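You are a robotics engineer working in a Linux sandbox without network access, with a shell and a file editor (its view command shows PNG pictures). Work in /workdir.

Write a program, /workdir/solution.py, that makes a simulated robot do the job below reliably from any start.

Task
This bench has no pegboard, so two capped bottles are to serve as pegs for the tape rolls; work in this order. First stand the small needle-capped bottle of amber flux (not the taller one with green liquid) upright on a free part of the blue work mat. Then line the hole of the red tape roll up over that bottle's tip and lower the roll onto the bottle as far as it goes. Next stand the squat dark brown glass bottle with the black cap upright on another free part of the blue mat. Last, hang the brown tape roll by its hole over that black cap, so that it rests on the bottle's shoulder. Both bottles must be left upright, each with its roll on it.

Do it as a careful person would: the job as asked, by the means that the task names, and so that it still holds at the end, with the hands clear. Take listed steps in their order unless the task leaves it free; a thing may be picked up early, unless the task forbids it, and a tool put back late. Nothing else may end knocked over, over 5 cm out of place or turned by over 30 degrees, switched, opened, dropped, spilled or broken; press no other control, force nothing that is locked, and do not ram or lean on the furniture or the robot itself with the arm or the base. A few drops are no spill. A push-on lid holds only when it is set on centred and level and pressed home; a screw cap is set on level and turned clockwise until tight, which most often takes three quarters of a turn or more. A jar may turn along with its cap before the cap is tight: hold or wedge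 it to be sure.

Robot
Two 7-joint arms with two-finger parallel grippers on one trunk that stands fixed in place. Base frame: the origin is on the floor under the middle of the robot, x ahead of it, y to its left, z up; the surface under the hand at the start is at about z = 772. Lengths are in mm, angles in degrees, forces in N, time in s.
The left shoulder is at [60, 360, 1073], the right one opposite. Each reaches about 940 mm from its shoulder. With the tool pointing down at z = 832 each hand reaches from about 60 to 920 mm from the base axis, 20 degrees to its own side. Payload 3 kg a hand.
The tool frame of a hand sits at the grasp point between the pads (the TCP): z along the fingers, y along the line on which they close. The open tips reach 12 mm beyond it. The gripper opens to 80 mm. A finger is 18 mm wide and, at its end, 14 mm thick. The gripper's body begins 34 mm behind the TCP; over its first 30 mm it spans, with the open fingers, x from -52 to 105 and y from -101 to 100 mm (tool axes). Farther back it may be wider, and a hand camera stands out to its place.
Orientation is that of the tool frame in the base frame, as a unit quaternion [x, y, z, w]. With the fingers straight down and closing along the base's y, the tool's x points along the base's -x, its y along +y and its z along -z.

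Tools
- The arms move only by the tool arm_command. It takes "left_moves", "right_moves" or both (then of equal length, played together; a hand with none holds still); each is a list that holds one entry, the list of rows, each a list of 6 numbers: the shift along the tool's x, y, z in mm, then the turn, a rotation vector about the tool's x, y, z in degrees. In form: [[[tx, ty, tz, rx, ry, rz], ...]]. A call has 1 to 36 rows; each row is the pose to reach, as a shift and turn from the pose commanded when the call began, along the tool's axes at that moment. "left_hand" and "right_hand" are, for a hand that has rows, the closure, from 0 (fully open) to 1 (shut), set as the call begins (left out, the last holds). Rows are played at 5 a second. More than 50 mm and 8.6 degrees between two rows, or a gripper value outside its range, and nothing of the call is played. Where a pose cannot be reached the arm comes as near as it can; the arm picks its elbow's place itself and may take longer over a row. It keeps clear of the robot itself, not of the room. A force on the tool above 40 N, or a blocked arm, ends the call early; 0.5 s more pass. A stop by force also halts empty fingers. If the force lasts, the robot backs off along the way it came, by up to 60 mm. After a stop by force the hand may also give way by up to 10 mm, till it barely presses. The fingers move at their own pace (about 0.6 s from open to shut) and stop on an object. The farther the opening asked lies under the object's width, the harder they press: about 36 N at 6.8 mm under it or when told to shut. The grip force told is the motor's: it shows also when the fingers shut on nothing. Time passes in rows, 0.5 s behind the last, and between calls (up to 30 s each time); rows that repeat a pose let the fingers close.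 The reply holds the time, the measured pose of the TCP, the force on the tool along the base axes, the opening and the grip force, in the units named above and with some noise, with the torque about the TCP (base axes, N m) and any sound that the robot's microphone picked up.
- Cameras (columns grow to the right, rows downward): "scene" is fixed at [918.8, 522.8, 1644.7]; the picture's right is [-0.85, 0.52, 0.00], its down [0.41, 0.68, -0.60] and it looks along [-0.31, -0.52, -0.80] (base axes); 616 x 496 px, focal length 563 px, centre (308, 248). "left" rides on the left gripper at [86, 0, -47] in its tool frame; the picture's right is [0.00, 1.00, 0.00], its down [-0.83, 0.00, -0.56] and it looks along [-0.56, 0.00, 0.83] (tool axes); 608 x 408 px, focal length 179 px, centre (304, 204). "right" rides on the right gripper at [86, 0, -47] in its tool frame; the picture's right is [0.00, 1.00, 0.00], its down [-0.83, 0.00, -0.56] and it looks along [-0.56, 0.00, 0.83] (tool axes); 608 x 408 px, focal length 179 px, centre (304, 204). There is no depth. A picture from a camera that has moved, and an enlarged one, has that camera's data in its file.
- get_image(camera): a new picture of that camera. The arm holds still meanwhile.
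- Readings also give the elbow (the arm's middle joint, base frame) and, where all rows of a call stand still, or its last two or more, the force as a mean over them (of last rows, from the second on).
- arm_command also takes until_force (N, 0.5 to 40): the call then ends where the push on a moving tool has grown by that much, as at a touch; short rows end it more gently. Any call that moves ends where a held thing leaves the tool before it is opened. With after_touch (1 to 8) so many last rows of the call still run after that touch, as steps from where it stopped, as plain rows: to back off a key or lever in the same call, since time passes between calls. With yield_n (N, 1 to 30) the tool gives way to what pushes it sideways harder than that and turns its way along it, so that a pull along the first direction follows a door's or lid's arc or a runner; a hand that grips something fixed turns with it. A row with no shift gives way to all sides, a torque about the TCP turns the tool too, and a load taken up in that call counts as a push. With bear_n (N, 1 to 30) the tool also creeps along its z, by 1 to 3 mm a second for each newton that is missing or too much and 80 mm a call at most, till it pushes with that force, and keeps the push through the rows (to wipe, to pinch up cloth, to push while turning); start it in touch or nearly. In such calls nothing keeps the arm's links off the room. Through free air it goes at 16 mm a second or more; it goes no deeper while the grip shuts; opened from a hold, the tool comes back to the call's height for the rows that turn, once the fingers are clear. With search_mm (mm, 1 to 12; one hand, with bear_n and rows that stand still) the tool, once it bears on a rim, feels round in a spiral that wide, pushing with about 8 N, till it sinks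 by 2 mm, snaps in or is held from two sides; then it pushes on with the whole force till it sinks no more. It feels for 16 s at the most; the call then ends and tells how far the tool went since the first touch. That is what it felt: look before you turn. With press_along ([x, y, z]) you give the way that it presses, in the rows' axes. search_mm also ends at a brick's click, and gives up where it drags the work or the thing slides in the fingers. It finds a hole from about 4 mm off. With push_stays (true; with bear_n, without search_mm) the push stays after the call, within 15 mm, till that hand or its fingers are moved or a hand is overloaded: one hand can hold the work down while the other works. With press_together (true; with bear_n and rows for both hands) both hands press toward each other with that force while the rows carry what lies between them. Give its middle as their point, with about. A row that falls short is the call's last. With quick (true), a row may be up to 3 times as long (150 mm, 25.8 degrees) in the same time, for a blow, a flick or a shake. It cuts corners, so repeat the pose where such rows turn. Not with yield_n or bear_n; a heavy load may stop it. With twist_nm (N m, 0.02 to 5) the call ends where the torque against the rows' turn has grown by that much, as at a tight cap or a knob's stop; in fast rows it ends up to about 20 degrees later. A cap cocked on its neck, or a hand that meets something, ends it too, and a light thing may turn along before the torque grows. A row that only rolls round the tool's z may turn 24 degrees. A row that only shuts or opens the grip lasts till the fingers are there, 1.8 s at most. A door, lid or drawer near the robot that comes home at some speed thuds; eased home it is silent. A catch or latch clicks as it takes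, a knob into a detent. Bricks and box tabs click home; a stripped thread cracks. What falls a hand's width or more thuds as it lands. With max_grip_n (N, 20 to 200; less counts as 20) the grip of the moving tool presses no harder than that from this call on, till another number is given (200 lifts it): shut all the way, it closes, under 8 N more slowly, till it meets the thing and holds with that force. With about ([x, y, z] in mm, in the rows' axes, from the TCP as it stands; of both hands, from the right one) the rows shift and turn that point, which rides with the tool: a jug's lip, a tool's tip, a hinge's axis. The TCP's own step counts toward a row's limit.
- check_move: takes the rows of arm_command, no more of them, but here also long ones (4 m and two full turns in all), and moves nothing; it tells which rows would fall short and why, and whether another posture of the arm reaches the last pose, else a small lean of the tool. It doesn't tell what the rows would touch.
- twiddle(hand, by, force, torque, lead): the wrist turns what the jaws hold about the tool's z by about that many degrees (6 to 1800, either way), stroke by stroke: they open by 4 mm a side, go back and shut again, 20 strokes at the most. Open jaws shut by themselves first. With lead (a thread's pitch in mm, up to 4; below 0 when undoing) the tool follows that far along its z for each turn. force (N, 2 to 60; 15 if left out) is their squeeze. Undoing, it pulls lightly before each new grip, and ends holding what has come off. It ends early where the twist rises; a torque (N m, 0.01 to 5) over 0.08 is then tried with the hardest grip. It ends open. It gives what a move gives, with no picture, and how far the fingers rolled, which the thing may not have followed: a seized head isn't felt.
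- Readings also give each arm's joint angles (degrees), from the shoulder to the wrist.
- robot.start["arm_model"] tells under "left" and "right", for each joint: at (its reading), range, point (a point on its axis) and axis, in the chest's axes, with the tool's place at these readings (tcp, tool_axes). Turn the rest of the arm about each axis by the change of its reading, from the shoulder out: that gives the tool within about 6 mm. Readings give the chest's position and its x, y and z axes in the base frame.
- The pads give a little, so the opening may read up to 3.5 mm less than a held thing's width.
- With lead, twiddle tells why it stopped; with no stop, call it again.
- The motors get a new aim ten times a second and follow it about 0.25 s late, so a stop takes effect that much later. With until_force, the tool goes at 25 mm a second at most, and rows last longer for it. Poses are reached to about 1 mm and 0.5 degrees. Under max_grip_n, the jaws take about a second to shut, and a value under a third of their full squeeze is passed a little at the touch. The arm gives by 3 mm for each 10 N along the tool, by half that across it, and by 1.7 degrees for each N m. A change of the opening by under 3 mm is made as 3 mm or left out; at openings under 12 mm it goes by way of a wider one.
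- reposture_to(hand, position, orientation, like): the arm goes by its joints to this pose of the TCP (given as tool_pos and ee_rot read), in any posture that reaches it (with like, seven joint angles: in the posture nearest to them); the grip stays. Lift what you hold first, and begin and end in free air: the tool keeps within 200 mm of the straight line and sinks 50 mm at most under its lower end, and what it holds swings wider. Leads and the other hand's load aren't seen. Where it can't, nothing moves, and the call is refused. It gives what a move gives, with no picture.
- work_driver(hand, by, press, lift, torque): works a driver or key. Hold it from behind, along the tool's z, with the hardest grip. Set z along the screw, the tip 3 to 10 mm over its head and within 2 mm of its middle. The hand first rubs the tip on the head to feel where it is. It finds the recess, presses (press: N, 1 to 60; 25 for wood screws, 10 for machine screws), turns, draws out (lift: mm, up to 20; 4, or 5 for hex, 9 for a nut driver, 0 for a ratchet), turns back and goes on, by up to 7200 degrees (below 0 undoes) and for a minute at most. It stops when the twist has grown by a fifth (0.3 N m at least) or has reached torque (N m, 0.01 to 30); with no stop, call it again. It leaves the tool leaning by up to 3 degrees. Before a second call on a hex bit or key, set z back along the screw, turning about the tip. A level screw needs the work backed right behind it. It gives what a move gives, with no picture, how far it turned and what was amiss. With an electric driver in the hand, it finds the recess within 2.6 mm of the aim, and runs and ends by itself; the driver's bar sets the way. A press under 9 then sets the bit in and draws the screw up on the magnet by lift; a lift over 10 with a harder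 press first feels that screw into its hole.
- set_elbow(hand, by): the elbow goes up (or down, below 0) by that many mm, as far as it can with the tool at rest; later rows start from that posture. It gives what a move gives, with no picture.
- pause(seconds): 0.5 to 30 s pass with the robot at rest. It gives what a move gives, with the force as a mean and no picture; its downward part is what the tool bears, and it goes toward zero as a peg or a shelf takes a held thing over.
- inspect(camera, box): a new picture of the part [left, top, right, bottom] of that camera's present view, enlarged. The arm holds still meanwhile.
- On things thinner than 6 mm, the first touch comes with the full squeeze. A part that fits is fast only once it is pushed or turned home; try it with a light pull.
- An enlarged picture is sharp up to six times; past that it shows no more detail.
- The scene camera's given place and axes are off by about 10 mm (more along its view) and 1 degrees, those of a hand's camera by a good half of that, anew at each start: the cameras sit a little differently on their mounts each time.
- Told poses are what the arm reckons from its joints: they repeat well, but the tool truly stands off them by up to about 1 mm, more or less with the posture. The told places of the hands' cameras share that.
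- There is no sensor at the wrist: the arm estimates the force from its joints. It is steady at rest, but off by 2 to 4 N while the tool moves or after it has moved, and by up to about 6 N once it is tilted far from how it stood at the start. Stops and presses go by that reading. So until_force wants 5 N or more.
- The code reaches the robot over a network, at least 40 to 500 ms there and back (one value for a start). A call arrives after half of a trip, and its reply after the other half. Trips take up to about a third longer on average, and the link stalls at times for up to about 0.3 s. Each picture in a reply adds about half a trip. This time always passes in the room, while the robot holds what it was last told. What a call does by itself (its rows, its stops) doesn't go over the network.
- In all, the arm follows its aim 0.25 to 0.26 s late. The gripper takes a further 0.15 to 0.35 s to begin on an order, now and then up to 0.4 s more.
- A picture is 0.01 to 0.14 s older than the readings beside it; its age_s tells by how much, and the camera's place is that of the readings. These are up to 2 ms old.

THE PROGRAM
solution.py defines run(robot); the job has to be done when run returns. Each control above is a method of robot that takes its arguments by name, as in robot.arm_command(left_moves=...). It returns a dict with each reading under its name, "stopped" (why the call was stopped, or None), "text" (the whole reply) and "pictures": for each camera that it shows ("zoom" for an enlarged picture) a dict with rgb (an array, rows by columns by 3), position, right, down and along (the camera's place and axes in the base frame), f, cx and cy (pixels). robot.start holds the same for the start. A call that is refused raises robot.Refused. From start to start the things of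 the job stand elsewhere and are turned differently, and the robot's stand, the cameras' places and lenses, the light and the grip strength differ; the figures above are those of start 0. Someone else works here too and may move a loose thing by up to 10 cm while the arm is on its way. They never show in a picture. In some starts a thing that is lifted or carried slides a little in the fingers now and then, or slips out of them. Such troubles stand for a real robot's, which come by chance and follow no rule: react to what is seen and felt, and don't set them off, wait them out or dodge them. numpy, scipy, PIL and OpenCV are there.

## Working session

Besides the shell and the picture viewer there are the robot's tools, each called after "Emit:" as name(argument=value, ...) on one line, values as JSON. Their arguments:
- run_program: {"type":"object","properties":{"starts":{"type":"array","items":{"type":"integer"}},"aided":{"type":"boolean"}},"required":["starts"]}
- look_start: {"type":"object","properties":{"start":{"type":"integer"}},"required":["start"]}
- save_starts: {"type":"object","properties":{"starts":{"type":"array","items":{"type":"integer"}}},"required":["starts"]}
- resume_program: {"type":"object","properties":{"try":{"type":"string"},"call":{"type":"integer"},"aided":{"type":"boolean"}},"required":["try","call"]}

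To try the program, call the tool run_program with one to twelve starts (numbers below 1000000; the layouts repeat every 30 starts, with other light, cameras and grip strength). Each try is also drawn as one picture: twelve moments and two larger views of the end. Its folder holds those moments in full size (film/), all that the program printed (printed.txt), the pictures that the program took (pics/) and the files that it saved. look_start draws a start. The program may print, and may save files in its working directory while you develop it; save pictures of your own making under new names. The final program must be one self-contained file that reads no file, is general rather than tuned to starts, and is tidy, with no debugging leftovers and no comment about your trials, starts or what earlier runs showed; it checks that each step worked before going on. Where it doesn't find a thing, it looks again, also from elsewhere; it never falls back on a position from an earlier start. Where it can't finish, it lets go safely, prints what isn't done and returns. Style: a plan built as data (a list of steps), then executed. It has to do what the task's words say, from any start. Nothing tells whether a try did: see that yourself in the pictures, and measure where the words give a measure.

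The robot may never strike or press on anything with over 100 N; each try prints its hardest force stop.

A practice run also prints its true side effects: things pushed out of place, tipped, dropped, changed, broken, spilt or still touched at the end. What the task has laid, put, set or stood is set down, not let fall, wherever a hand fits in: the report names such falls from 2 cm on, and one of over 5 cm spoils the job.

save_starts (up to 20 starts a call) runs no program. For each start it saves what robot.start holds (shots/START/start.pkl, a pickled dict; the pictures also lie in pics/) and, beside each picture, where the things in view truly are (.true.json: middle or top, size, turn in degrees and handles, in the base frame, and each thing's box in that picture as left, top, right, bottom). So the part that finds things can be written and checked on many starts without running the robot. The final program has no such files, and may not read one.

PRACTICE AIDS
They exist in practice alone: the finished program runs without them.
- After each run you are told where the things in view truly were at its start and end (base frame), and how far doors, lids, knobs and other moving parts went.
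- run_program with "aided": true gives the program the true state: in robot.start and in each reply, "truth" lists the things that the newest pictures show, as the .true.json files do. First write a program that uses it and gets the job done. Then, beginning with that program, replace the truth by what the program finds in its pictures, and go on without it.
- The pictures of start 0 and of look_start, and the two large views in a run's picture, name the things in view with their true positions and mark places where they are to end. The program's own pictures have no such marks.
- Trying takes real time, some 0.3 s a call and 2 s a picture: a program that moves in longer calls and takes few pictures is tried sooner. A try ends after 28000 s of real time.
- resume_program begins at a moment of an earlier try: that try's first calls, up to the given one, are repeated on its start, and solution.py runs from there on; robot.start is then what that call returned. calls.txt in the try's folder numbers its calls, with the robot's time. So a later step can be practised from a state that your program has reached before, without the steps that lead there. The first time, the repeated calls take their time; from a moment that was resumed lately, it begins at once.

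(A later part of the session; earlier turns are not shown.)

Emit:
run_program(starts=[15,16,17,18], aided=true)

```text
start 15: the program ran to its end; ended at 276 s after 147 calls; force stops 0; side effects: none; picture: runs/024_start15/film.png
truly, at the start (base frame, mm): flux bottle middle [882.0, -40.0, 786.0], turned -115.0 degrees; silicone work mat middle [700.0, 150.0, 763.0], turned -90.0 degrees; double sided tape roll middle [443.0, 183.0, 769.0], turned -169.0 degrees; primer bottle middle [410.0, -150.0, 775.0], turned -90.0 degrees; heat tape roll middle [351.0, -5.0, 772.0], turned 46.0 degrees; left mouse button middle [682.0, -239.0, 797.0], slid to -0.0 (shut 0.0, open 1.0); right mouse button middle [680.0, -213.0, 797.0], slid to -0.0 (shut 0.0, open 1.0); computer mouse middle [655.0, -227.0, 792.0], turned 4.0 degrees; mouse pad middle [748.0, -254.0, 774.0], turned -89.0 degrees; phone back cover middle [803.0, -227.0, 781.0], turned -94.0 degrees; iron cord middle [821.0, -397.0, 785.0]; glue remover middle [754.0, -124.0, 788.0], turned 9.0 degrees; solder mask syringe middle [860.0, -318.0, 784.0], turned 28.0 degrees; bottle cap middle [410.0, -150.0, 790.0], turned -90.0 degrees; bottle cap middle [912.0, -387.0, 832.0], turned -130.0 degrees; tweezers middle [893.0, -341.0, 775.0], turned -4.0 degrees
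truly, at the end (base frame, mm): flux bottle middle [639.0, 213.0, 787.0], turned -137.0 degrees; silicone work mat middle [700.0, 150.0, 763.0], turned -90.0 degrees; double sided tape roll middle [638.0, 211.0, 772.0], turned -109.0 degrees; primer bottle middle [635.0, 88.0, 778.0], turned -38.0 degrees; heat tape roll middle [638.0, 92.0, 792.0], turned 117.0 degrees; bottle cap middle [635.0, 88.0, 793.0], turned -38.0 degrees; needle cap middle [637.0, 210.0, 814.0], turned -137.0 degrees; opening card middle [680.0, 16.0, 764.0], turned -20.0 degrees; tweezer leg middle [713.0, 74.0, 767.0], turned to -0.0 degrees (shut 0.0, open 5.0); magnet pin middle [722.0, 147.0, 776.0], turned -86.0 degrees; tweezers middle [709.0, 67.0, 767.0], turned -159.0 degrees; magnet pin middle [759.0, 121.0, 776.0], turned -86.0 degrees; phone mainboard middle [761.0, 148.0, 776.0], turned -86.0 degrees; magnet pin middle [761.0, 175.0, 776.0], turned -86.0 degrees; magnet pin middle [788.0, 123.0, 776.0], turned -86.0 degrees; wiping tissue middle [789.0, 43.0, 775.0], its own corners [[762.0, 86.0, 776.0], [748.0, 22.0, 772.0], [810.0, -3.0, 772.0], [832.0, 62.0, 769.0]], 85% lying open
truly, parts that move: left mouse button slides from 0 (shut) to 1 (open) mm: -0 at the start, -0 to -0 on the way, -0 at the end; right mouse button slides from 0 (shut) to 1 (open) mm: -0 at the start, -0 to -0 on the way, -0 at the end; tweezer leg turns from 0 (shut) to 5 (open) degrees: -0 at the start, -0 to -0 on the way, -0 at the end; remover rod turns from 0 (shut) to 360 (open) degrees: 0 at the start, 0 to 0 on the way, 0 at the end; pgdn key slides from 0 (shut) to 2 (open) mm: -0 at the start, -0 to -0 on the way, -0 at the end; pgup key slides from 0 (shut) to 2 (open) mm: -0 at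 the start, -0 to -0 on the way, -0 at the end; right key slides from 0 (shut) to 2 (open) mm: -0 at the start, -0 to -0 on the way, -0 at the end; rshift key slides from 0 (shut) to 2 (open) mm: -0 at the start, -0 to -0 on the way, -0 at the end
hang the red roll on the flux bottle: the arm fell short of a pose
hang the red roll on the flux bottle: the arm fell short of a pose
(0, 0) 36, (10, 0) 4, 155 down [0.2 0.4 3.9]
230 down [0.3 0.4 2.9]
267 down [-0.2  1.4  6.2]
pics 48 real 1083 [('flux bo', [639.0, 213.0, 787.0], 0), ('red rol', [638.0, 211.0, 772.0], 0), ('brown b', [635.0, 88.0, 778.0], 0), ('brown r', [638.0, 92.0, 792.0], 16)]

start 16: the program ran to its end; ended at 245 s after 122 calls; force stops 0; side effects: none; picture: runs/024_start16/film.png
truly, at the start (base frame, mm): flux bottle middle [882.0, -40.0, 786.0], turned -115.0 degrees; silicone work mat middle [700.0, 150.0, 763.0], turned -90.0 degrees; double sided tape roll middle [362.0, 54.0, 769.0], turned 178.0 degrees; primer bottle middle [410.0, -150.0, 775.0], turned -90.0 degrees; heat tape roll middle [489.0, -67.0, 772.0], turned -94.0 degrees; computer mouse middle [655.0, -227.0, 792.0], turned 4.0 degrees; left mouse button middle [682.0, -239.0, 797.0], slid to -0.0 (shut 0.0, open 1.0); right mouse button middle [680.0, -213.0, 797.0], slid to -0.0 (shut 0.0, open 1.0); bottle cap middle [410.0, -150.0, 790.0], turned -90.0 degrees; mouse pad middle [748.0, -254.0, 774.0], turned -89.0 degrees; glue remover middle [754.0, -124.0, 788.0], turned 9.0 degrees; phone back cover middle [803.0, -227.0, 781.0], turned -94.0 degrees; magnet pin middle [722.0, 147.0, 776.0], turned -86.0 degrees; iron cord middle [821.0, -397.0, 785.0]; hot air hose middle [652.0, 410.0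, 787.0]; tweezer leg middle [713.0, 74.0, 767.0], turned to -0.0 degrees (shut 0.0, open 5.0)
truly, at the end (base frame, mm): flux bottle middle [641.0, 214.0, 787.0], turned -136.0 degrees; silicone work mat middle [700.0, 150.0, 763.0], turned -90.0 degrees; double sided tape roll middle [639.0, 212.0, 772.0], turned -133.0 degrees; primer bottle middle [633.0, 88.0, 778.0], turned -39.0 degrees; heat tape roll middle [633.0, 88.0, 794.0], turned -60.0 degrees; bottle cap middle [633.0, 88.0, 793.0], turned -39.0 degrees; needle cap middle [638.0, 211.0, 814.0], turned -136.0 degrees; opening card middle [680.0, 16.0, 764.0], turned -20.0 degrees; tweezer leg middle [713.0, 74.0, 767.0], turned to -0.0 degrees (shut 0.0, open 5.0); magnet pin middle [722.0, 147.0, 776.0], turned -86.0 degrees; tweezers middle [709.0, 68.0, 767.0], turned -159.0 degrees; magnet pin middle [759.0, 121.0, 776.0], turned -86.0 degrees; phone mainboard middle [761.0, 148.0, 776.0], turned -86.0 degrees; magnet pin middle [761.0, 175.0, 776.0], turned -86.0 degrees; magnet pin middle [788.0, 123.0, 776.0], turned -86.0 degrees; wiping tissue middle [789.0, 43.0, 775.0], its own corners [[762.0, 86.0, 776.0], [748.0, 22.0, 772.0], [810.0, -2.0, 772.0], [832.0, 63.0, 769.0]], 85% lying open
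truly, parts that move: left mouse button slides from 0 (shut) to 1 (open) mm: -0 at the start, -0 to -0 on the way, -0 at the end; right mouse button slides from 0 (shut) to 1 (open) mm: -0 at the start, -0 to -0 on the way, -0 at the end; tweezer leg turns from 0 (shut) to 5 (open) degrees: -0 at the start, -0 to -0 on the way, -0 at the end; remover rod turns from 0 (shut) to 360 (open) degrees: 0 at the start, 0 to 0 on the way, 0 at the end; pgdn key slides from 0 (shut) to 2 (open) mm: -0 at the start, -0 to -0 on the way, -0 at the end; pgup key slides from 0 (shut) to 2 (open) mm: -0 at the start, -0 to -0 on the way, -0 at the end; right key slides from 0 (shut) to 2 (open) mm: -0 at the start, -0 to -0 on the way, -0 at the end; rshift key slides from 0 (shut) to 2 (open) mm: -0 at the start, -0 to -0 on the way, -0 at the end
(0, 0) 37, (10, 0) 36, (-10, 0) 36, (5, 0) 36, (-5, 0) 37, (15, 0) 4, 159 down [0.4 0.1 4.4]
235 down [-0.1  0.3  2.5]
pics 36 real 1011 [('flux bo', [641.0, 214.0, 787.0], 0), ('red rol', [639.0, 212.0, 772.0], 0), ('brown b', [633.0, 88.0, 778.0], 0), ('brown r', [633.0, 88.0, 794.0], 1)]

start 17: the program ran to its end; ended at 228 s after 117 calls; force stops 0; side effects: none; picture: runs/024_start17/film.png
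truly, at the start (base frame, mm): flux bottle middle [882.0, -40.0, 786.0], turned -115.0 degrees; silicone work mat middle [700.0, 150.0, 763.0], turned -90.0 degrees; double sided tape roll middle [384.0, 65.0, 769.0], turned 67.0 degrees; primer bottle middle [410.0, -150.0, 775.0], turned -90.0 degrees; heat tape roll middle [293.0, -29.0, 772.0], turned 153.0 degrees; magnet pin middle [722.0, 147.0, 776.0], turned -86.0 degrees; magnet pin middle [761.0, 175.0, 776.0], turned -86.0 degrees; left mouse button middle [682.0, -239.0, 797.0], slid to -0.0 (shut 0.0, open 1.0); computer mouse middle [655.0, -227.0, 792.0], turned 4.0 degrees; hot air hose middle [653.0, 409.0, 787.0]; phone mainboard middle [761.0, 148.0, 776.0], turned -86.0 degrees; magnet pin middle [759.0, 121.0, 776.0], turned -86.0 degrees; right mouse button middle [680.0, -213.0, 797.0], slid to -0.0 (shut 0.0, open 1.0); tweezer leg middle [713.0, 74.0, 767.0], turned to -0.0 degrees (shut 0.0, open 5.0); tweezers middle [709.0, 67.0, 767.0], turned -159.0 degrees; magnet pin middle [799.0, 159.0, 776.0], turned -86.0 degrees
truly, at the end (base frame, mm): flux bottle middle [640.0, 213.0, 787.0], turned -134.0 degrees; silicone work mat middle [700.0, 150.0, 763.0], turned -90.0 degrees; double sided tape roll middle [638.0, 212.0, 772.0], turned 140.0 degrees; primer bottle middle [635.0, 88.0, 778.0], turned -41.0 degrees; heat tape roll middle [635.0, 88.0, 794.0], turned 166.0 degrees; bottle cap middle [635.0, 88.0, 793.0], turned -41.0 degrees; needle cap middle [637.0, 211.0, 814.0], turned -134.0 degrees; opening card middle [680.0, 16.0, 764.0], turned -20.0 degrees; tweezer leg middle [713.0, 74.0, 767.0], turned to -0.0 degrees (shut 0.0, open 5.0); magnet pin middle [722.0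, 147.0, 776.0], turned -86.0 degrees; tweezers middle [709.0, 67.0, 767.0], turned -159.0 degrees; magnet pin middle [759.0, 121.0, 776.0], turned -86.0 degrees; phone mainboard middle [761.0, 148.0, 776.0], turned -86.0 degrees; magnet pin middle [761.0, 175.0, 776.0], turned -86.0 degrees; magnet pin middle [788.0, 123.0, 776.0], turned -86.0 degrees; wiping tissue middle [789.0, 43.0, 775.0], its own corners [[762.0, 86.0, 776.0], [748.0, 22.0, 772.0], [810.0, -3.0, 772.0], [832.0, 62.0, 769.0]], 85% lying open
truly, parts that move: left mouse button slides from 0 (shut) to 1 (open) mm: -0 at the start, -0 to -0 on the way, -0 at the end; right mouse button slides from 0 (shut) to 1 (open) mm: -0 at the start, -0 to -0 on the way, -0 at the end; tweezer leg turns from 0 (shut) to 5 (open) degrees: -0 at the start, -0 to -0 on the way, -0 at the end; remover rod turns from 0 (shut) to 360 (open) degrees: 0 at the start, 0 to 0 on the way, 0 at the end; pgdn key slides from 0 (shut) to 2 (open) mm: -0 at the start, -0 to -0 on the way, -0 at the end; pgup key slides from 0 (shut) to 2 (open) mm: -0 at the start, -0 to -0 on the way, -0 at the end; right key slides from 0 (shut) to 2 (open) mm: -0 at the start, -0 to -0 on the way, -0 at the end; rshift key slides from 0 (shut) to 2 (open) mm: -0 at the start, -0 to -0 on the way, -0 at the end
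(0, 0) 37, (10, 0) 36, (-10, 0) 5, 144 down [-0.7  0.3  5.2]
218 down [ 0.1 -0.6  3.9]
pics 38 real 915 [('flux bo', [640.0, 213.0, 787.0], 0), ('red rol', [638.0, 212.0, 772.0], 0), ('brown b', [635.0, 88.0, 778.0], 0), ('brown r', [635.0, 88.0, 794.0], 0)]

start 18: the program ran to its end; ended at 209 s after 116 calls; force stops 0; side effects: none; picture: runs/024_start18/film.png
truly, at the start (base frame, mm): flux bottle middle [882.0, -40.0, 786.0], turned -115.0 degrees; silicone work mat middle [700.0, 150.0, 763.0], turned -90.0 degrees; double sided tape roll middle [360.0, 159.0, 769.0], turned -63.0 degrees; primer bottle middle [410.0, -150.0, 775.0], turned -90.0 degrees; heat tape roll middle [381.0, 21.0, 772.0], turned -72.0 degrees; bottle cap middle [410.0, -150.0, 790.0], turned -90.0 degrees; computer mouse middle [655.0, -227.0, 792.0], turned 4.0 degrees; left mouse button middle [682.0, -239.0, 797.0], slid to -0.0 (shut 0.0, open 1.0); right mouse button middle [680.0, -213.0, 797.0], slid to -0.0 (shut 0.0, open 1.0); hot air hose middle [653.0, 409.0, 787.0]; magnet pin middle [722.0, 147.0, 776.0], turned -86.0 degrees; mouse pad middle [748.0, -254.0, 774.0], turned -89.0 degrees; magnet pin middle [761.0, 175.0, 776.0], turned -86.0 degrees; tweezer leg middle [713.0, 74.0, 767.0], turned to -0.0 degrees (shut 0.0, open 5.0); phone mainboard middle [761.0, 148.0, 776.0], turned -86.0 degrees; glue remover middle [754.0, -124.0, 788.0], turned 9.0 degrees
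truly, at the end (base frame, mm): flux bottle middle [623.0, 212.0, 787.0], turned -132.0 degrees; silicone work mat middle [700.0, 150.0, 763.0], turned -90.0 degrees; double sided tape roll middle [621.0, 211.0, 772.0], turned -42.0 degrees; primer bottle middle [638.0, 88.0, 778.0], turned -38.0 degrees; heat tape roll middle [639.0, 88.0, 794.0], turned -54.0 degrees; bottle cap middle [638.0, 88.0, 793.0], turned -38.0 degrees; needle cap middle [621.0, 210.0, 814.0], turned -132.0 degrees; tweezer leg middle [713.0, 74.0, 767.0], turned to -0.0 degrees (shut 0.0, open 5.0); opening card middle [680.0, 16.0, 764.0], turned -20.0 degrees; magnet pin middle [722.0, 147.0, 776.0], turned -86.0 degrees; tweezers middle [709.0, 67.0, 767.0], turned -159.0 degrees; magnet pin middle [759.0, 121.0, 776.0], turned -86.0 degrees; phone mainboard middle [761.0, 148.0, 776.0], turned -86.0 degrees; magnet pin middle [761.0, 175.0, 776.0], turned -86.0 degrees; magnet pin middle [788.0, 123.0, 776.0], turned -86.0 degrees; wiping tissue middle [789.0, 43.0, 775.0], its own corners [[762.0, 86.0, 776.0], [748.0, 22.0, 772.0], [810.0, -3.0, 772.0], [832.0, 62.0, 769.0]], 85% lying open
truly, parts that move: left mouse button slides from 0 (shut) to 1 (open) mm: -0 at the start, -0 to -0 on the way, -0 at the end; right mouse button slides from 0 (shut) to 1 (open) mm: -0 at the start, -0 to -0 on the way, -0 at the end; tweezer leg turns from 0 (shut) to 5 (open) degrees: -0 at the start, -0 to -0 on the way, -0 at the end; remover rod turns from 0 (shut) to 360 (open) degrees: 0 at the start, 0 to 0 on the way, 0 at the end; pgdn key slides from 0 (shut) to 2 (open) mm: -0 at the start, -0 to -0 on the way, -0 at the end; pgup key slides from 0 (shut) to 2 (open) mm: -0 at the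 start, -0 to -0 on the way, -0 at the end; right key slides from 0 (shut) to 2 (open) mm: -0 at the start, -0 to -0 on the way, -0 at the end; rshift key slides from 0 (shut) to 2 (open) mm: -0 at the start, -0 to -0 on the way, -0 at the end
(0, 0) 38, (10, 0) 38, (-10, 0) 38, (5, 0) 5, 135 down [ 0.5 -0.4  5.3]
201 down [-0.3  0.3  3.3]
pics 36 real 838 [('flux bo', [623.0, 212.0, 787.0], 0), ('red rol', [621.0, 211.0, 772.0], 0), ('brown b', [638.0, 88.0, 778.0], 0), ('brown r', [639.0, 88.0, 794.0], 0)]
```

```bash
cd /workdir && ls && wc -l p0_head.py p1_vision.py p2_motion.py p3_job.py dbg.py && cat build.sh && cat p0_head.py
```

```text
__pycache__
body.py
build.sh
cal.py
cand.pkl
dbg.py
e1.py
e2.py
e3.py
e4.py
e5.py
e6.py
ed.py
kin.py
kin0.py
lv.py
m0.py
mont.py
p0_head.py
p1_vision.py
p2_motion.py
p2_v3.py
p3_job.py
p3_old.py
p3_v3.py
pics
rep.py
runs
shots
solution.py
start0
t1.py
t2.py
t3.py
t4.py
tab.py
tb.py
tv.py
tv1.py
tv2.py
tv3.py
tv4.py
tv5.py
tv6.py
tv7.py
tv8.py
tv9.py
v
x1.py
x2.py
x3.py
x4.py
xlib.py
xr.py
   48 p0_head.py
  383 p1_vision.py
  138 p2_motion.py
  553 p3_job.py
   38 dbg.py
 1160 total
cat p0_head.py p1_vision.py p2_motion.py p3_job.py > body.py
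if [ "$1" = final ]; then grep -v "^ *NOTE(" body.py > solution.py; else cat body.py dbg.py > solution.py; fi
python3 -m py_compile solution.py
"""Stands two bottles on the blue mat and hangs a tape roll on each.

Lengths are in mm and angles in degrees, in the base frame unless said otherwise.
"""
from dataclasses import dataclass, replace
from typing import NamedTuple

import cv2
import numpy as np
from scipy.optimize import least_squares
from scipy.spatial.transform import Rotation

UP = np.array([0.0, 0.0, 1.0])
BENCH_Z = 765.0


def unit(v):
    return v / np.linalg.norm(v, axis=-1, keepdims=True)


def level(heading):
    """The level unit vector with this heading."""
    return np.array([np.cos(np.radians(heading)), np.sin(np.radians(heading)), 0.0])


def heading_of(v):
    return np.degrees(np.arctan2(v[1], v[0]))


def apart(a, b):
    """The level distance between two points."""
    return np.linalg.norm((a - b)[..., :2], axis=-1)


class Setback(Exception):
    """Something went wrong that another go may mend."""


class Pose(NamedTuple):
    """The middle of a round thing and the direction of its axis, from foot to top."""
    centre: np.ndarray
    axis: np.ndarray

    @property
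    def tilt(self):
        return np.degrees(np.arccos(np.clip(self.axis[2], -1, 1)))
```

```bash
cd /workdir && cat p3_job.py
```

```text
# ---------------------------------------------------------------- the plan

@dataclass(frozen=True)
class Step:
    """Stand a bottle on the mat, or hang a roll on a peg so that its underside is `rest` above the peg's foot.

    A roll that stops more than `slack` above that has caught on something.
    The thing is gripped `grip` above its foot, where it is `width` wide, with a force of `squeeze`.
    The fingers lean by `lean` and stay `behind` its axis, which keeps the gripper's body off the bottles' tips.
    """
    thing: Thing
    grip: float
    width: float
    squeeze: float
    lean: float
    behind: float = 0.0
    peg: Thing = None
    rest: float = 0.0
    slack: float = 0.0

    def __str__(self):
        if self.peg:
            return f"hang the {self.thing.name} on the {self.peg.name}"
        return f"stand the {self.thing.name} on the mat"


PLAN = [
    Step(FLUX, grip=51, width=17.6, squeeze=20, lean=45, behind=3),
    Step(RED_ROLL, grip=17, width=48, squeeze=35, lean=40, behind=3, peg=FLUX, rest=0, slack=28),
    Step(PRIMER, grip=17, width=31, squeeze=30, lean=15),
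    Step(BROWN_ROLL, grip=19, width=48, squeeze=35, lean=20, peg=PRIMER, rest=20, slack=4),
]
PARKED = (400, 520, 1150)
LOOKOUTS = [((480, -60, 1050), -70, 25), ((560, 0, 1020), -20, 35), ((600, 120, 1000), 30, 45),
            ((560, 60, 950), 10, 15), ((450, 80, 1000), -30, 35)]
TRAVEL_Z = BENCH_Z + 180
TOUCH_FORCE, BUMP_FORCE = 5, 10
UPRIGHT_WITHIN = 6
LYING_LEANS = (-24, -20, -15, 0, 15, 30)
THREADING_TRIES = [(twist, shift) for twists, shift in (((0, 10, -10, 5, -5, 15), 0), ((-12, -2, 8), 0.5),
                                                        ((13, 3, -7), -0.4)) for twist in twists]
GOES_PER_STEP, GOES_FOR_A_GOOD_SEAT = 7, 4


# ---------------------------------------------------------------- finding things

class Eyes:
    """Looks through the working hand's camera and keeps what is known of the things' poses."""

    def __init__(self, robot, arm):
        self.robot, self.arm, self.camera = robot, arm, Camera()
        self.poses, self.lost, self.floor = {}, set(), BENCH_Z
        self.shot = self.view = self.bench = None

    def picture(self, point=None, size=0):
        """The whole view, or an enlarged one that shows `size` mm around the point."""
        if point is None:
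            reply = self.robot.get_image(camera=self.arm.side)
        else:
            whole, (tcp, axes) = self.robot.start["pictures"][self.arm.side], self.arm.measured()
            frame = np.array(whole["rgb"].shape[1::-1])
            in_tool = Rotation.from_quat(self.robot.start[self.arm.side + "_ee_rot"]).as_matrix().T
            view = self.camera.view(whole, tcp, axes, self.arm.gap)
            view.place = tcp + axes @ in_tool @ (view.place - self.robot.start[self.arm.side + "_tool_pos"])
            view.axes = axes @ in_tool @ view.axes
            half = frame * np.clip(size * view.pixels_per_mm(point) / frame[1], 1 / 12, 1 / 2)
            middle = np.clip(view.project(point), half, frame - half)
            box = np.r_[middle - half, middle + half].astype(int).tolist()
            reply = self.robot.inspect(camera=self.arm.side, box=box)
        self.shot = (next(iter(reply["pictures"].values())), *self.arm.measured(), self.arm.gap)
        self.view = self.camera.view(*self.shot)
        return self.view

    def survey(self):
        """Looks over the bench from several places: calibrates the camera, maps the bench, guesses at the things."""
        shots = []
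        for position, heading, lean in LOOKOUTS:
            self.arm.go(position, heading, lean)
            self.picture()
            shots.append(self.shot)
        self.camera.calibrate([self.camera.view(*shot) for shot in shots])
        views = [self.camera.view(*shot) for shot in shots]
        self.bench = Bench(views)
        for thing in [step.thing for step in PLAN] + [GREEN_BOTTLE]:
            seen = [self.candidates(thing, view, self.bench.cells.mean((0, 1)), 400, lying=False) for view in views]
            agreed = [(sum(max([s ** 4 for s, p in found if apart(p.centre, pose.centre) < 15], default=0)
                           for found in seen) + score ** 4, pose) for score, pose in sum(seen, [])]
            self.poses[thing] = max(agreed, key=lambda entry: entry[0])[1]
            NOTE('survey', self, thing.name, self.poses[thing].centre)
            self.bench.clutter[apart(self.bench.cells, self.poses[thing].centre) < 50] = 0

    def candidates(self, thing, view, middle, reach, lying):
        """The likeliest poses of the thing, upright or lying, within reach of a point: (likeness, pose)."""
        axes = [level(a) for a in range(0, 180 if thing.hole else 360, 15)] if lying else [UP]
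        middle = np.r_[middle[:2], self.floor + thing.below_middle(90 * lying)]
        rough = scan(thing, view, [Pose(middle + o, a) for o in grid(reach, 44) for a in axes], grid(20, 4))[:8]
        fine = sorted((scan(thing, view, [pose], grid(4, 1.3))[0] for _, pose in rough), key=lambda entry: -entry[0])
        return [(score, pose) for i, (score, pose) in enumerate(fine)
                if all(apart(pose.centre, other.centre) > 15 for _, other in fine[:i])]

    def fit(self, thing, guesses, offsets, spread, frame=np.eye(3)):
        """Fits the thing to the newest view, from the best of the guesses. None if it isn't there."""
        fits = []
        for _, pose in scan(thing, self.view, guesses, offsets)[:3]:
            pose, support = refine(thing, pose, self.view, spread, frame)
            score = scan(thing, self.view, [pose], np.zeros((1, 3)))[0][0]
            fits.append((support + score / 2, pose))
            NOTE('fit', self, thing, pose, support, score)
        merit, pose = max(fits, key=lambda entry: entry[0])
        return pose if merit > 0.75 else None

    def examine(self, thing, guess, settled=True, hidden=0):
        """Looks closely for the thing at a guessed pose, and notes its pose if it is there.

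        settled: if it was about upright, it is taken to stand flat. hidden: up to what height something covers it.
        """
        self.picture(guess.centre, np.hypot(thing.height * 0.6, thing.radius) + 14)
        if guess.tilt > 45:
            guesses = [Pose(guess.centre, level(heading_of(guess.axis) + turn)) for turn in (-10, 0, 10)]
            pose = self.fit(thing, guesses, grid(9, 1.5), (20, 20, 3, 10, 10, 10))
        else:
            axis, turn = (UP, 0.1) if settled and guess.tilt < UPRIGHT_WITHIN else (guess.axis, 10)
            spread = (20, 20, 2 if hidden else 6, turn, turn, turn)
            pose = self.fit(thing.above(hidden), [Pose(guess.centre, axis)], grid(12, 1), spread)
        if pose:
            self.poses[thing] = pose
            self.lost.discard(thing)
        return pose

    def glance(self, thing, reach=140, settled=True):
        """Looks for the thing from where the hand is: where it was last, then around there."""
        last = self.poses[thing]
        if self.examine(thing, last, settled):
            return True
        wide = self.picture()
        for lying in (False, True):
            for score, guess in self.candidates(thing, wide, last.centre, reach, lying)[:3]:
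                if score > 0.35 and self.examine(thing, guess, settled=False):
                    return True
        return False

    def in_hand(self, thing, expected):
        """The held thing's pose in the tool's axes: as expected, unless it is seen to have slid or turned."""
        tcp, axes = self.arm.measured()
        centre, axis = tcp + axes @ expected.centre, axes @ expected.axis
        self.picture((centre + tcp) / 2, np.hypot(thing.height * 0.4, thing.radius) + 12)
        offsets = np.array([axes @ (x, y, 0) for x in range(-10, 11) for y in (-1.5, 0, 1.5)])
        for turns, drops in (([0], [0]), (range(-36, 37, 12), range(-5, 11, 5))):
            guesses = [Pose(tcp + turn.apply(centre - tcp) - drop * UP, turn.apply(axis))
                       for turn in Rotation.from_rotvec(np.outer(turns, axes[:, 1]), degrees=True) for drop in drops]
            pose = self.fit(thing, guesses, offsets, (8, 2, 8, 4, 15, 4), axes)
            if pose:
                return Pose((pose.centre - tcp) @ axes, pose.axis @ axes)
        return expected


# ---------------------------------------------------------------- doing the steps

def hover_for(position, heading, lean):
    """Where the hand begins its way along its fingers to this pose."""
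    along = attitude(heading, lean)[:, 2]
    return position - along * min(150 / -along[2], 180)


class Job:
    """Does the steps with the right hand. `held` is the pose of what it holds, in the tool's axes."""

    def __init__(self, robot):
        self.arm = Arm(robot, "right")
        self.eyes = Eyes(robot, self.arm)
        self.poses, self.held = self.eyes.poses, None
        self.goes = dict.fromkeys(PLAN, 0)

    # ---- getting about

    def ground(self, *ignored):
        return self.eyes.bench.heights({t: p for t, p in self.poses.items() if t not in ignored})

    def overlap(self, ground, points):
        return np.maximum(ground[self.eyes.bench.index(points)] - points[..., 2], 0)

    def cost(self, ground, position, heading, lean, opening):
        """How awkward a pose is for the arm, and how far the hand would reach into other things there."""
        hand = position + hand_points(opening) @ attitude(heading, lean).T
        return (self.arm.strain(position, heading, lean) + 5 * np.sqrt(self.overlap(ground, hand).sum())
                + 0.08 * abs(self.arm.bearing(position) - 50 - heading))

    def headings(self, position):
        return self.arm.bearing(position) - np.arange(-15, 301, 15)

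    def rise(self):
        """Goes up to the height at which the hand travels; an empty hand first draws back along its fingers."""
        if self.arm.position[2] < TRAVEL_Z - 60 and not self.held:
            self.arm.go(self.arm.position - 45 * self.arm.axes[:, 2], step=15, rest=0)
        if self.arm.position[2] < TRAVEL_Z - 20:
            back = 30 * level(self.arm.heading) * (self.arm.lean > 30 and not self.held)
            self.arm.go(np.r_[(self.arm.position - back)[:2], TRAVEL_Z], step=25)

    def find(self, thing, settled=True):
        """Looks for the thing from here, then from above its last place, then all over the bench."""
        if self.eyes.glance(thing, settled=settled):
            return
        self.eyes.lost.add(thing)
        last = self.poses[thing].centre
        around = [(np.r_[(last - 110 * level(heading))[:2], TRAVEL_Z], heading, 30)
                  for heading in self.arm.bearing(last) - [60, 0, 120]]
        for reach, lookouts in ((140, around), (400, LOOKOUTS)):
            for position, heading, lean in lookouts:
                if self.arm.strain(np.array(position), heading, lean) < np.inf:
                    self.rise()
                    self.arm.swing(np.array(position), heading, lean)
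                    if self.eyes.glance(thing, reach, settled=False):
                        return
        raise Setback(f"the {thing.name} is nowhere to be seen")

    # ---- taking hold

    def grasp_for(self, step, opening):
        """The easiest free pose of the hand that takes the thing as it stands or lies: (TCP, heading, lean).

        A lying thing is taken with its top toward the camera, so that raising the camera rights it.
        """
        thing, pose = step.thing, self.poses[step.thing]
        point, ground = pose.centre + (step.grip - thing.middle) * pose.axis, self.ground(thing, step.peg)
        floor, headings = pose.centre[2] - thing.below_middle(pose.tilt), self.headings(point)
        if pose.tilt > 45:
            along = headings[0] + 20 - (headings[0] + 20 - heading_of(pose.axis)) % 360
            choices = [(along + turn, lean, lean - LYING_LEANS[0] + abs(turn))
                       for turn in (-20, -10, 0, 10, 20) for lean in LYING_LEANS]
        else:
            choices = [(heading, step.lean + more, 3 * more) for heading in headings for more in (0, 10, 20)]
        options = []
        for heading, lean, drawback in choices:
            position = point - step.behind * level(heading)
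            position[2] = max(position[2], floor + depth_below_tcp(lean) + 2)
            cost = self.cost(ground, position, heading, lean, opening) + drawback
            if cost < min(options, key=lambda option: option[0], default=[np.inf])[0] or not options:
                cost += self.arm.strain(hover_for(position, heading, lean), heading, lean)
                options.append((cost, position, heading, lean))
        cost, *grasp = min(options, key=lambda option: option[0])
        NOTE('grasp', self, cost, *grasp)
        if cost == np.inf:
            raise Setback(f"the {thing.name} is out of reach")
        return grasp

    def close_in(self, step):
        """Brings the open fingers around the thing in stages. False if it is not where it was."""
        thing, planned, opening = step.thing, self.poses[step.thing], min(2 * step.width + 7, 80)
        position, heading, lean = self.grasp_for(step, opening)
        along = attitude(heading, lean)[:, 2]
        self.rise()
        self.arm.swing(hover_for(position, heading, lean), heading, lean)
        self.find(thing)
        if apart(self.poses[thing].centre, planned.centre) > 15 or self.poses[thing].axis @ planned.axis < 0.95:
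            return False
        for standoff, options in ((60, {"opening": opening}), (0, {"step": 15, "until_force": BUMP_FORCE})):
            before = self.poses[thing]
            goal = position + before.centre - planned.centre - standoff * along
            if self.arm.go(goal, heading, lean, **options):
                self.arm.go(self.arm.position - 2 * along)
            if (np.linalg.norm(self.arm.position - goal) > 7 or not self.eyes.examine(thing, before)
                    or apart(self.poses[thing].centre, before.centre) > 3.5):
                return False
        return True

    def pick(self, step):
        if not any(self.close_in(step) for _ in range(6)):
            raise Setback(f"the fingers did not get around the {step.thing.name}")
        (tcp, axes), pose = self.arm.measured(), self.poses[step.thing]
        self.arm.go(self.arm.position, rest=6, opening=0, max_grip_n=step.squeeze)
        if abs(self.arm.gap - step.width) > 6:
            raise Setback(f"the fingers missed the {step.thing.name}")
        self.held = Pose((pose.centre - tcp) @ axes * [1, 0, 1], unit(pose.axis @ axes * [1, 0, 1]))

    # ---- carrying

    def upright_lean(self):
        """The lean at which the held thing is upright."""
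        return np.degrees(np.arctan2(self.held.axis[0], -self.held.axis[2]))

    def tcp_for(self, centre, heading, lean):
        return centre - attitude(heading, lean) @ self.held.centre

    def held_centre(self):
        tcp, axes = self.arm.measured()
        return tcp + axes @ self.held.centre

    def check_hold(self, step):
        if self.arm.gap < 5:
            raise Setback(f"the {step.thing.name} has left the fingers")
        self.held = self.eyes.in_hand(step.thing, self.held)

    def carry(self, step, seat, clearance, tilts=(0,)):
        """Carries the thing to just short of the seat and above it, where the camera sees both.

        Returns the least of the tilts at which the hand can put it there.
        """
        thing, ground, options = step.thing, self.ground(step.thing, step.peg), []
        for tilt in tilts:
            lean = self.upright_lean() - tilt
            for heading in self.headings(seat):
                final = self.tcp_for(seat + thing.below_middle(tilt) * UP, heading, lean)
                short = final + clearance * UP - 45 * level(heading)
                if final[2] - depth_below_tcp(lean) > self.eyes.floor - 1:
                    cost = self.cost(ground, final, heading, lean, step.width + 24) + abs(tilt)
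                    cost += self.arm.strain(short, heading, lean) / 2 + 0.02 * abs(heading - self.arm.heading)
                    if step.peg is FLUX:
                        cost += sum(self.cost(ground, final, heading + sway, lean, step.width)
                                    for sway in (-15, 15)) / 2
                    if tilt == 90:
                        cost += self.cost(ground, final, heading, LYING_LEANS[0], step.width + 24)
                    options.append((cost, tilt, np.r_[short, heading, lean]))
        cost, tilt, end = min(options, key=lambda option: option[0], default=(np.inf, None, None))
        NOTE('carry', self, seat, cost, tilt, end)
        if cost == np.inf:
            raise Setback(f"the hand cannot bring the {thing.name} there as it is held")

        ring = (thing.radius + 4) * CIRCLE[::5] @ np.array([[0, 1, 0], np.cross([0, 1, 0], self.held.axis)])
        load = [self.held.centre + (height - thing.middle) * self.held.axis + ring for height in (0, thing.height)]
        load, ground = np.concatenate(load + [hand_points(step.width)]), self.ground(thing) + 8
        start = np.r_[self.arm.position, self.arm.heading, self.arm.lean]
        for height in np.arange(min(start[2], TRAVEL_Z), TRAVEL_Z + 40, 5):
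            path = np.linspace(np.r_[start[:2], height, start[3:]], np.r_[end[:2], max(height, end[2]), end[3:]], 40)
            if height > self.eyes.floor + step.grip + 25 and not any(
                    self.overlap(ground, pose[:3] + load @ attitude(*pose[3:]).T).any() for pose in path):
                break
        self.arm.go(path[0, :3], step=15, rest=0)
        if any(self.arm.strain(pose[:3], *pose[3:]) == np.inf for pose in path[4:-4:4]):
            self.rise()
            self.arm.swing(np.r_[end[:2], TRAVEL_Z], *end[3:])
        self.arm.go(path[-1, :3], *end[3:], step=25)
        self.check_hold(step)
        return tilt

    def move_over(self, point, tilt=0):
        """Moves the held thing, at the height that it has, over the point."""
        lean = self.upright_lean() - tilt
        over = np.r_[point[:2], self.held_centre()[2]]
        self.arm.go(self.tcp_for(over, self.arm.heading, lean), lean=lean, step=15)

    def lower(self, centre, step, force=TOUCH_FORCE):
        """Lowers the held thing's middle toward a point. Returns whether it met something on the way.

        The force is only an estimate, so a touch counts once it has come twice at one height.
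        """
        touches = [np.inf]
        while len(touches) < 3 or touches[-2] - touches[-1] > 2.5:
            self.arm.take_reading()
            goal = self.tcp_for(centre, self.arm.heading, self.arm.lean)
            if not self.arm.go(goal, step=step, rest=0, until_force=force):
                return False
            touches.append(self.arm.measured()[0][2])
            step = min(step, 1.5)
        return True

    def let_go(self, step):
        self.arm.go(self.arm.position, rest=4, opening=min(step.width + 24, 80))
        self.held = None
        self.arm.go(self.arm.position - 70 * self.arm.axes[:, 2], step=12)

    # ---- the two kinds of step

    def set_down(self, step):
        """Stands the held thing on a free part of the mat. If the hand can't right it, lays it there for a new grip."""
        thing, bench = step.thing, self.eyes.bench
        others = {t: p for t, p in self.poses.items() if t is not thing}
        second_to_follow = any(s.peg is None and not self.goes[s] for s in PLAN)
        tilts = [tilt for tilt in range(-45, 46, 5) if abs(tilt) <= thing.safe_tilt] + [90]
        for _ in range(4):
            spot = np.r_[bench.free_spot(others, self.arm.pivots[0], second_to_follow)[:2], self.eyes.floor]
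            tilt = self.carry(step, spot, 25, tilts)
            view, near = self.eyes.picture(spot, 40), apart(bench.cells, spot) < 22
            bench.bare[near] = is_blue(sample(view.rgb, view.project(bench.cells[near])))
            NOTE('bare', self, bench.bare[near].mean())
            if bench.bare[near].mean() > 0.85:
                break
        else:
            raise Setback("each part of the mat that seemed free is taken")
        goal = spot + thing.below_middle(tilt) * UP
        self.move_over(goal, tilt)
        self.check_hold(step)
        self.move_over(goal, tilt)
        landed = self.lower(goal + 12 * UP, 5, BUMP_FORCE) or self.lower(goal - 14 * UP, 1.5)
        centre = self.held_centre()
        if not landed or centre[2] > goal[2] + 14:
            bench.bare[apart(bench.cells, spot) < 8] = False
            raise Setback(f"the {thing.name} did not come down on the mat")
        if tilt == 0 and abs(centre[2] - goal[2]) < 8:
            self.eyes.floor = min(self.eyes.floor, centre[2] - thing.middle)
        NOTE('floor', self, self.eyes.floor)
        if tilt < 90:
            rocked = thing.middle * np.sin(np.radians(tilt)) * level(self.arm.heading)
            self.poses[thing] = Pose(spot + thing.middle * UP - rocked, UP)
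        else:
            self.poses[thing] = Pose(centre, level(self.arm.heading))
        self.let_go(step)
        self.find(thing, settled=False)
        if tilt < 90 and self.poses[thing].tilt > UPRIGHT_WITHIN:
            bench.bare[apart(bench.cells, spot) < 8] = False

    def sight_peg(self, step):
        """Carries the roll to its peg, following the peg if it is moved. Returns the middle of the peg's foot."""
        peg = step.peg
        for _ in range(5):
            foot = np.r_[self.poses[peg].centre[:2], self.eyes.floor]
            self.poses[peg] = Pose(foot + peg.middle * UP, UP)
            self.carry(step, foot + step.rest * UP, peg.height - step.rest + 12)
            if not self.eyes.glance(peg) or not self.stands(peg):
                raise Setback(f"the {peg.name} does not stand on the mat")
            if self.upright_lean() < step.lean - 8 and peg is FLUX:
                raise Setback(f"the {step.thing.name} has turned in the fingers")
            if apart(self.poses[peg].centre, foot) < 3 and abs(self.upright_lean() - self.arm.lean) < 3:
                return np.r_[self.poses[peg].centre[:2], self.eyes.floor]
        raise Setback(f"the {peg.name} does not stay in its place")

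    def hang(self, step):
        """Takes the held roll down its peg till it stops, and lets go."""
        roll, peg = step.thing, step.peg
        foot = self.sight_peg(step)
        seat = foot + (step.rest + roll.middle) * UP
        if peg is FLUX:
            outward = tether_direction(self.poses[peg], self.eyes.view)
            seat += (roll.hole - peg.radius + 0.3) * outward
        self.move_over(seat)
        self.check_hold(step)
        self.move_over(seat)
        if self.lower(seat + (step.slack + 12) * UP, 5, BUMP_FORCE):
            raise Setback(f"the {roll.name} did not go over the top of the {peg.name}")
        if peg is FLUX:
            self.thread(seat, outward)
        elif not (self.lower(seat + 5 * UP, 2) or self.lower(seat - 10 * UP, 1)):
            raise Setback(f"the {roll.name} did not come to rest on the {peg.name}")
        NOTE('down', self, self.held_centre() - seat)
        self.poses[roll] = Pose(self.held_centre(), UP)
        self.let_go(step)
        self.look_over(step)

    def thread(self, seat, outward):
        """Takes the red roll past the cover on the flux bottle's tether, and on down to the mat.

        Its hole only just takes bottle and cover, and not at every turn. Where it catches, it is eased up,
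        turned and shifted a little, and lowered again.
        """
        heading, lean, height = self.arm.heading, self.upright_lean(), self.held_centre()[2] - seat[2]
        for twist, shift in THREADING_TRIES:
            aim, turned = self.tcp_for(seat + shift * outward, heading + twist, lean), heading + twist
            self.arm.go(aim + min(height + 6, TETHER_TOP + 9) * UP, turned, lean, step=4)
            self.arm.go(self.arm.position - 3 * UP, step=1.5, rest=0)
            self.arm.go(aim - 8 * UP, step=1, rest=0, until_force=TOUCH_FORCE)
            height = self.held_centre()[2] - seat[2]
            NOTE('thread', self, (twist, shift), self.held_centre() - seat)
            if height < TETHER_TOP - 8:
                self.lower(seat - 8 * UP, 1.5, BUMP_FORCE)
                height = self.held_centre()[2] - seat[2]
            if height < 6:
                return

    # ---- checking

    def stands(self, bottle):
        pose = self.poses[bottle]
        return (pose.tilt < UPRIGHT_WITHIN and self.eyes.bench.on_mat(pose, bottle.radius)
                and abs(pose.centre[2] - bottle.middle - self.eyes.floor) < 8)

    def underside(self, roll):
        return self.poses[roll].centre[2] - roll.middle - self.eyes.floor

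    def hangs(self, step):
        """Whether the roll is around its peg, and no lower than where the peg should stop it."""
        roll = self.poses[step.thing]
        return (apart(roll.centre, self.poses[step.peg].centre) < 10 and roll.tilt < 30
                and step.rest - 8 < self.underside(step.thing) < step.peg.height - 10)

    def holds(self, step):
        """Whether the step's result was there when its things were last seen."""
        if self.eyes.lost & {step.thing, step.peg}:
            return False
        if step.peg is None:
            return self.goes[step] and self.stands(step.thing)
        level_enough = step.rest == 0 or self.poses[step.thing].tilt < 9
        seated = self.underside(step.thing) < step.rest + step.slack and level_enough
        return self.stands(step.peg) and self.hangs(step) and (seated or self.goes[step] >= GOES_FOR_A_GOOD_SEAT)

    def look_over(self, step):
        """Looks at the step's things. A roll that is held up at its peg's place shows that the peg stands there."""
        roll, peg = step.thing, step.peg
        self.find(step.thing, settled=False)
        if peg and not (self.hangs(step) and (self.underside(roll) > roll.middle
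                                              or self.eyes.examine(peg, self.poses[peg], hidden=roll.height + 8))):
            self.find(peg, settled=False)

    def open_steps(self):
        return [step for step in PLAN if not self.holds(step)]

    # ---- one go at a step

    def free_hand(self, step):
        """After a setback: sets down what the hand still holds, and opens it."""
        self.arm.go(self.arm.position, rest=6)
        if self.held and self.arm.gap > 5:
            try:
                self.rise()
                self.arm.swing(np.array(LOOKOUTS[3][0]), *LOOKOUTS[3][1:])
                return self.set_down(step)
            except Setback:
                self.arm.go(self.arm.position, rest=6)
        if self.held:
            below = np.r_[self.held_centre()[:2], self.eyes.floor + step.thing.middle]
            self.poses[step.thing] = Pose(below, UP)
            if self.arm.gap > 5:
                self.lower(below - 20 * UP, 5)
        self.let_go(step)

    def attempt(self, step):
        """One go at a step. If its thing is lost, the go is spent on looking for it."""
        self.goes[step] += 1
        NOTE('step', self, step)
        if step.thing in self.eyes.lost:
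            return self.find(step.thing, settled=False)
        try:
            self.pick(step)
            if step.peg:
                self.hang(step)
            else:
                self.set_down(step)
        except Setback as setback:
            print(f"{step}: {setback}")
            self.free_hand(step)
            self.look_over(step)
        if not self.open_steps():
            for earlier in PLAN:
                if earlier.peg and earlier is not step:
                    self.look_over(earlier)


def succeeds(name, action):
    try:
        action()
    except Setback as setback:
        print(f"{name}: {setback}")
        return False
    return True


def run(robot):
    job, steps = Job(robot), PLAN
    succeeds("park the left arm", lambda: Arm(robot, "left").go(PARKED))
    if any(succeeds("look over the bench", job.eyes.survey) for _ in range(3)):
        while (steps := job.open_steps()) and job.goes[steps[0]] < GOES_PER_STEP:
            succeeds(steps[0], lambda: job.attempt(steps[0]))
    succeeds("clear the hand", job.rise)
    for step in steps:
        print(f"not done: {step}")
```

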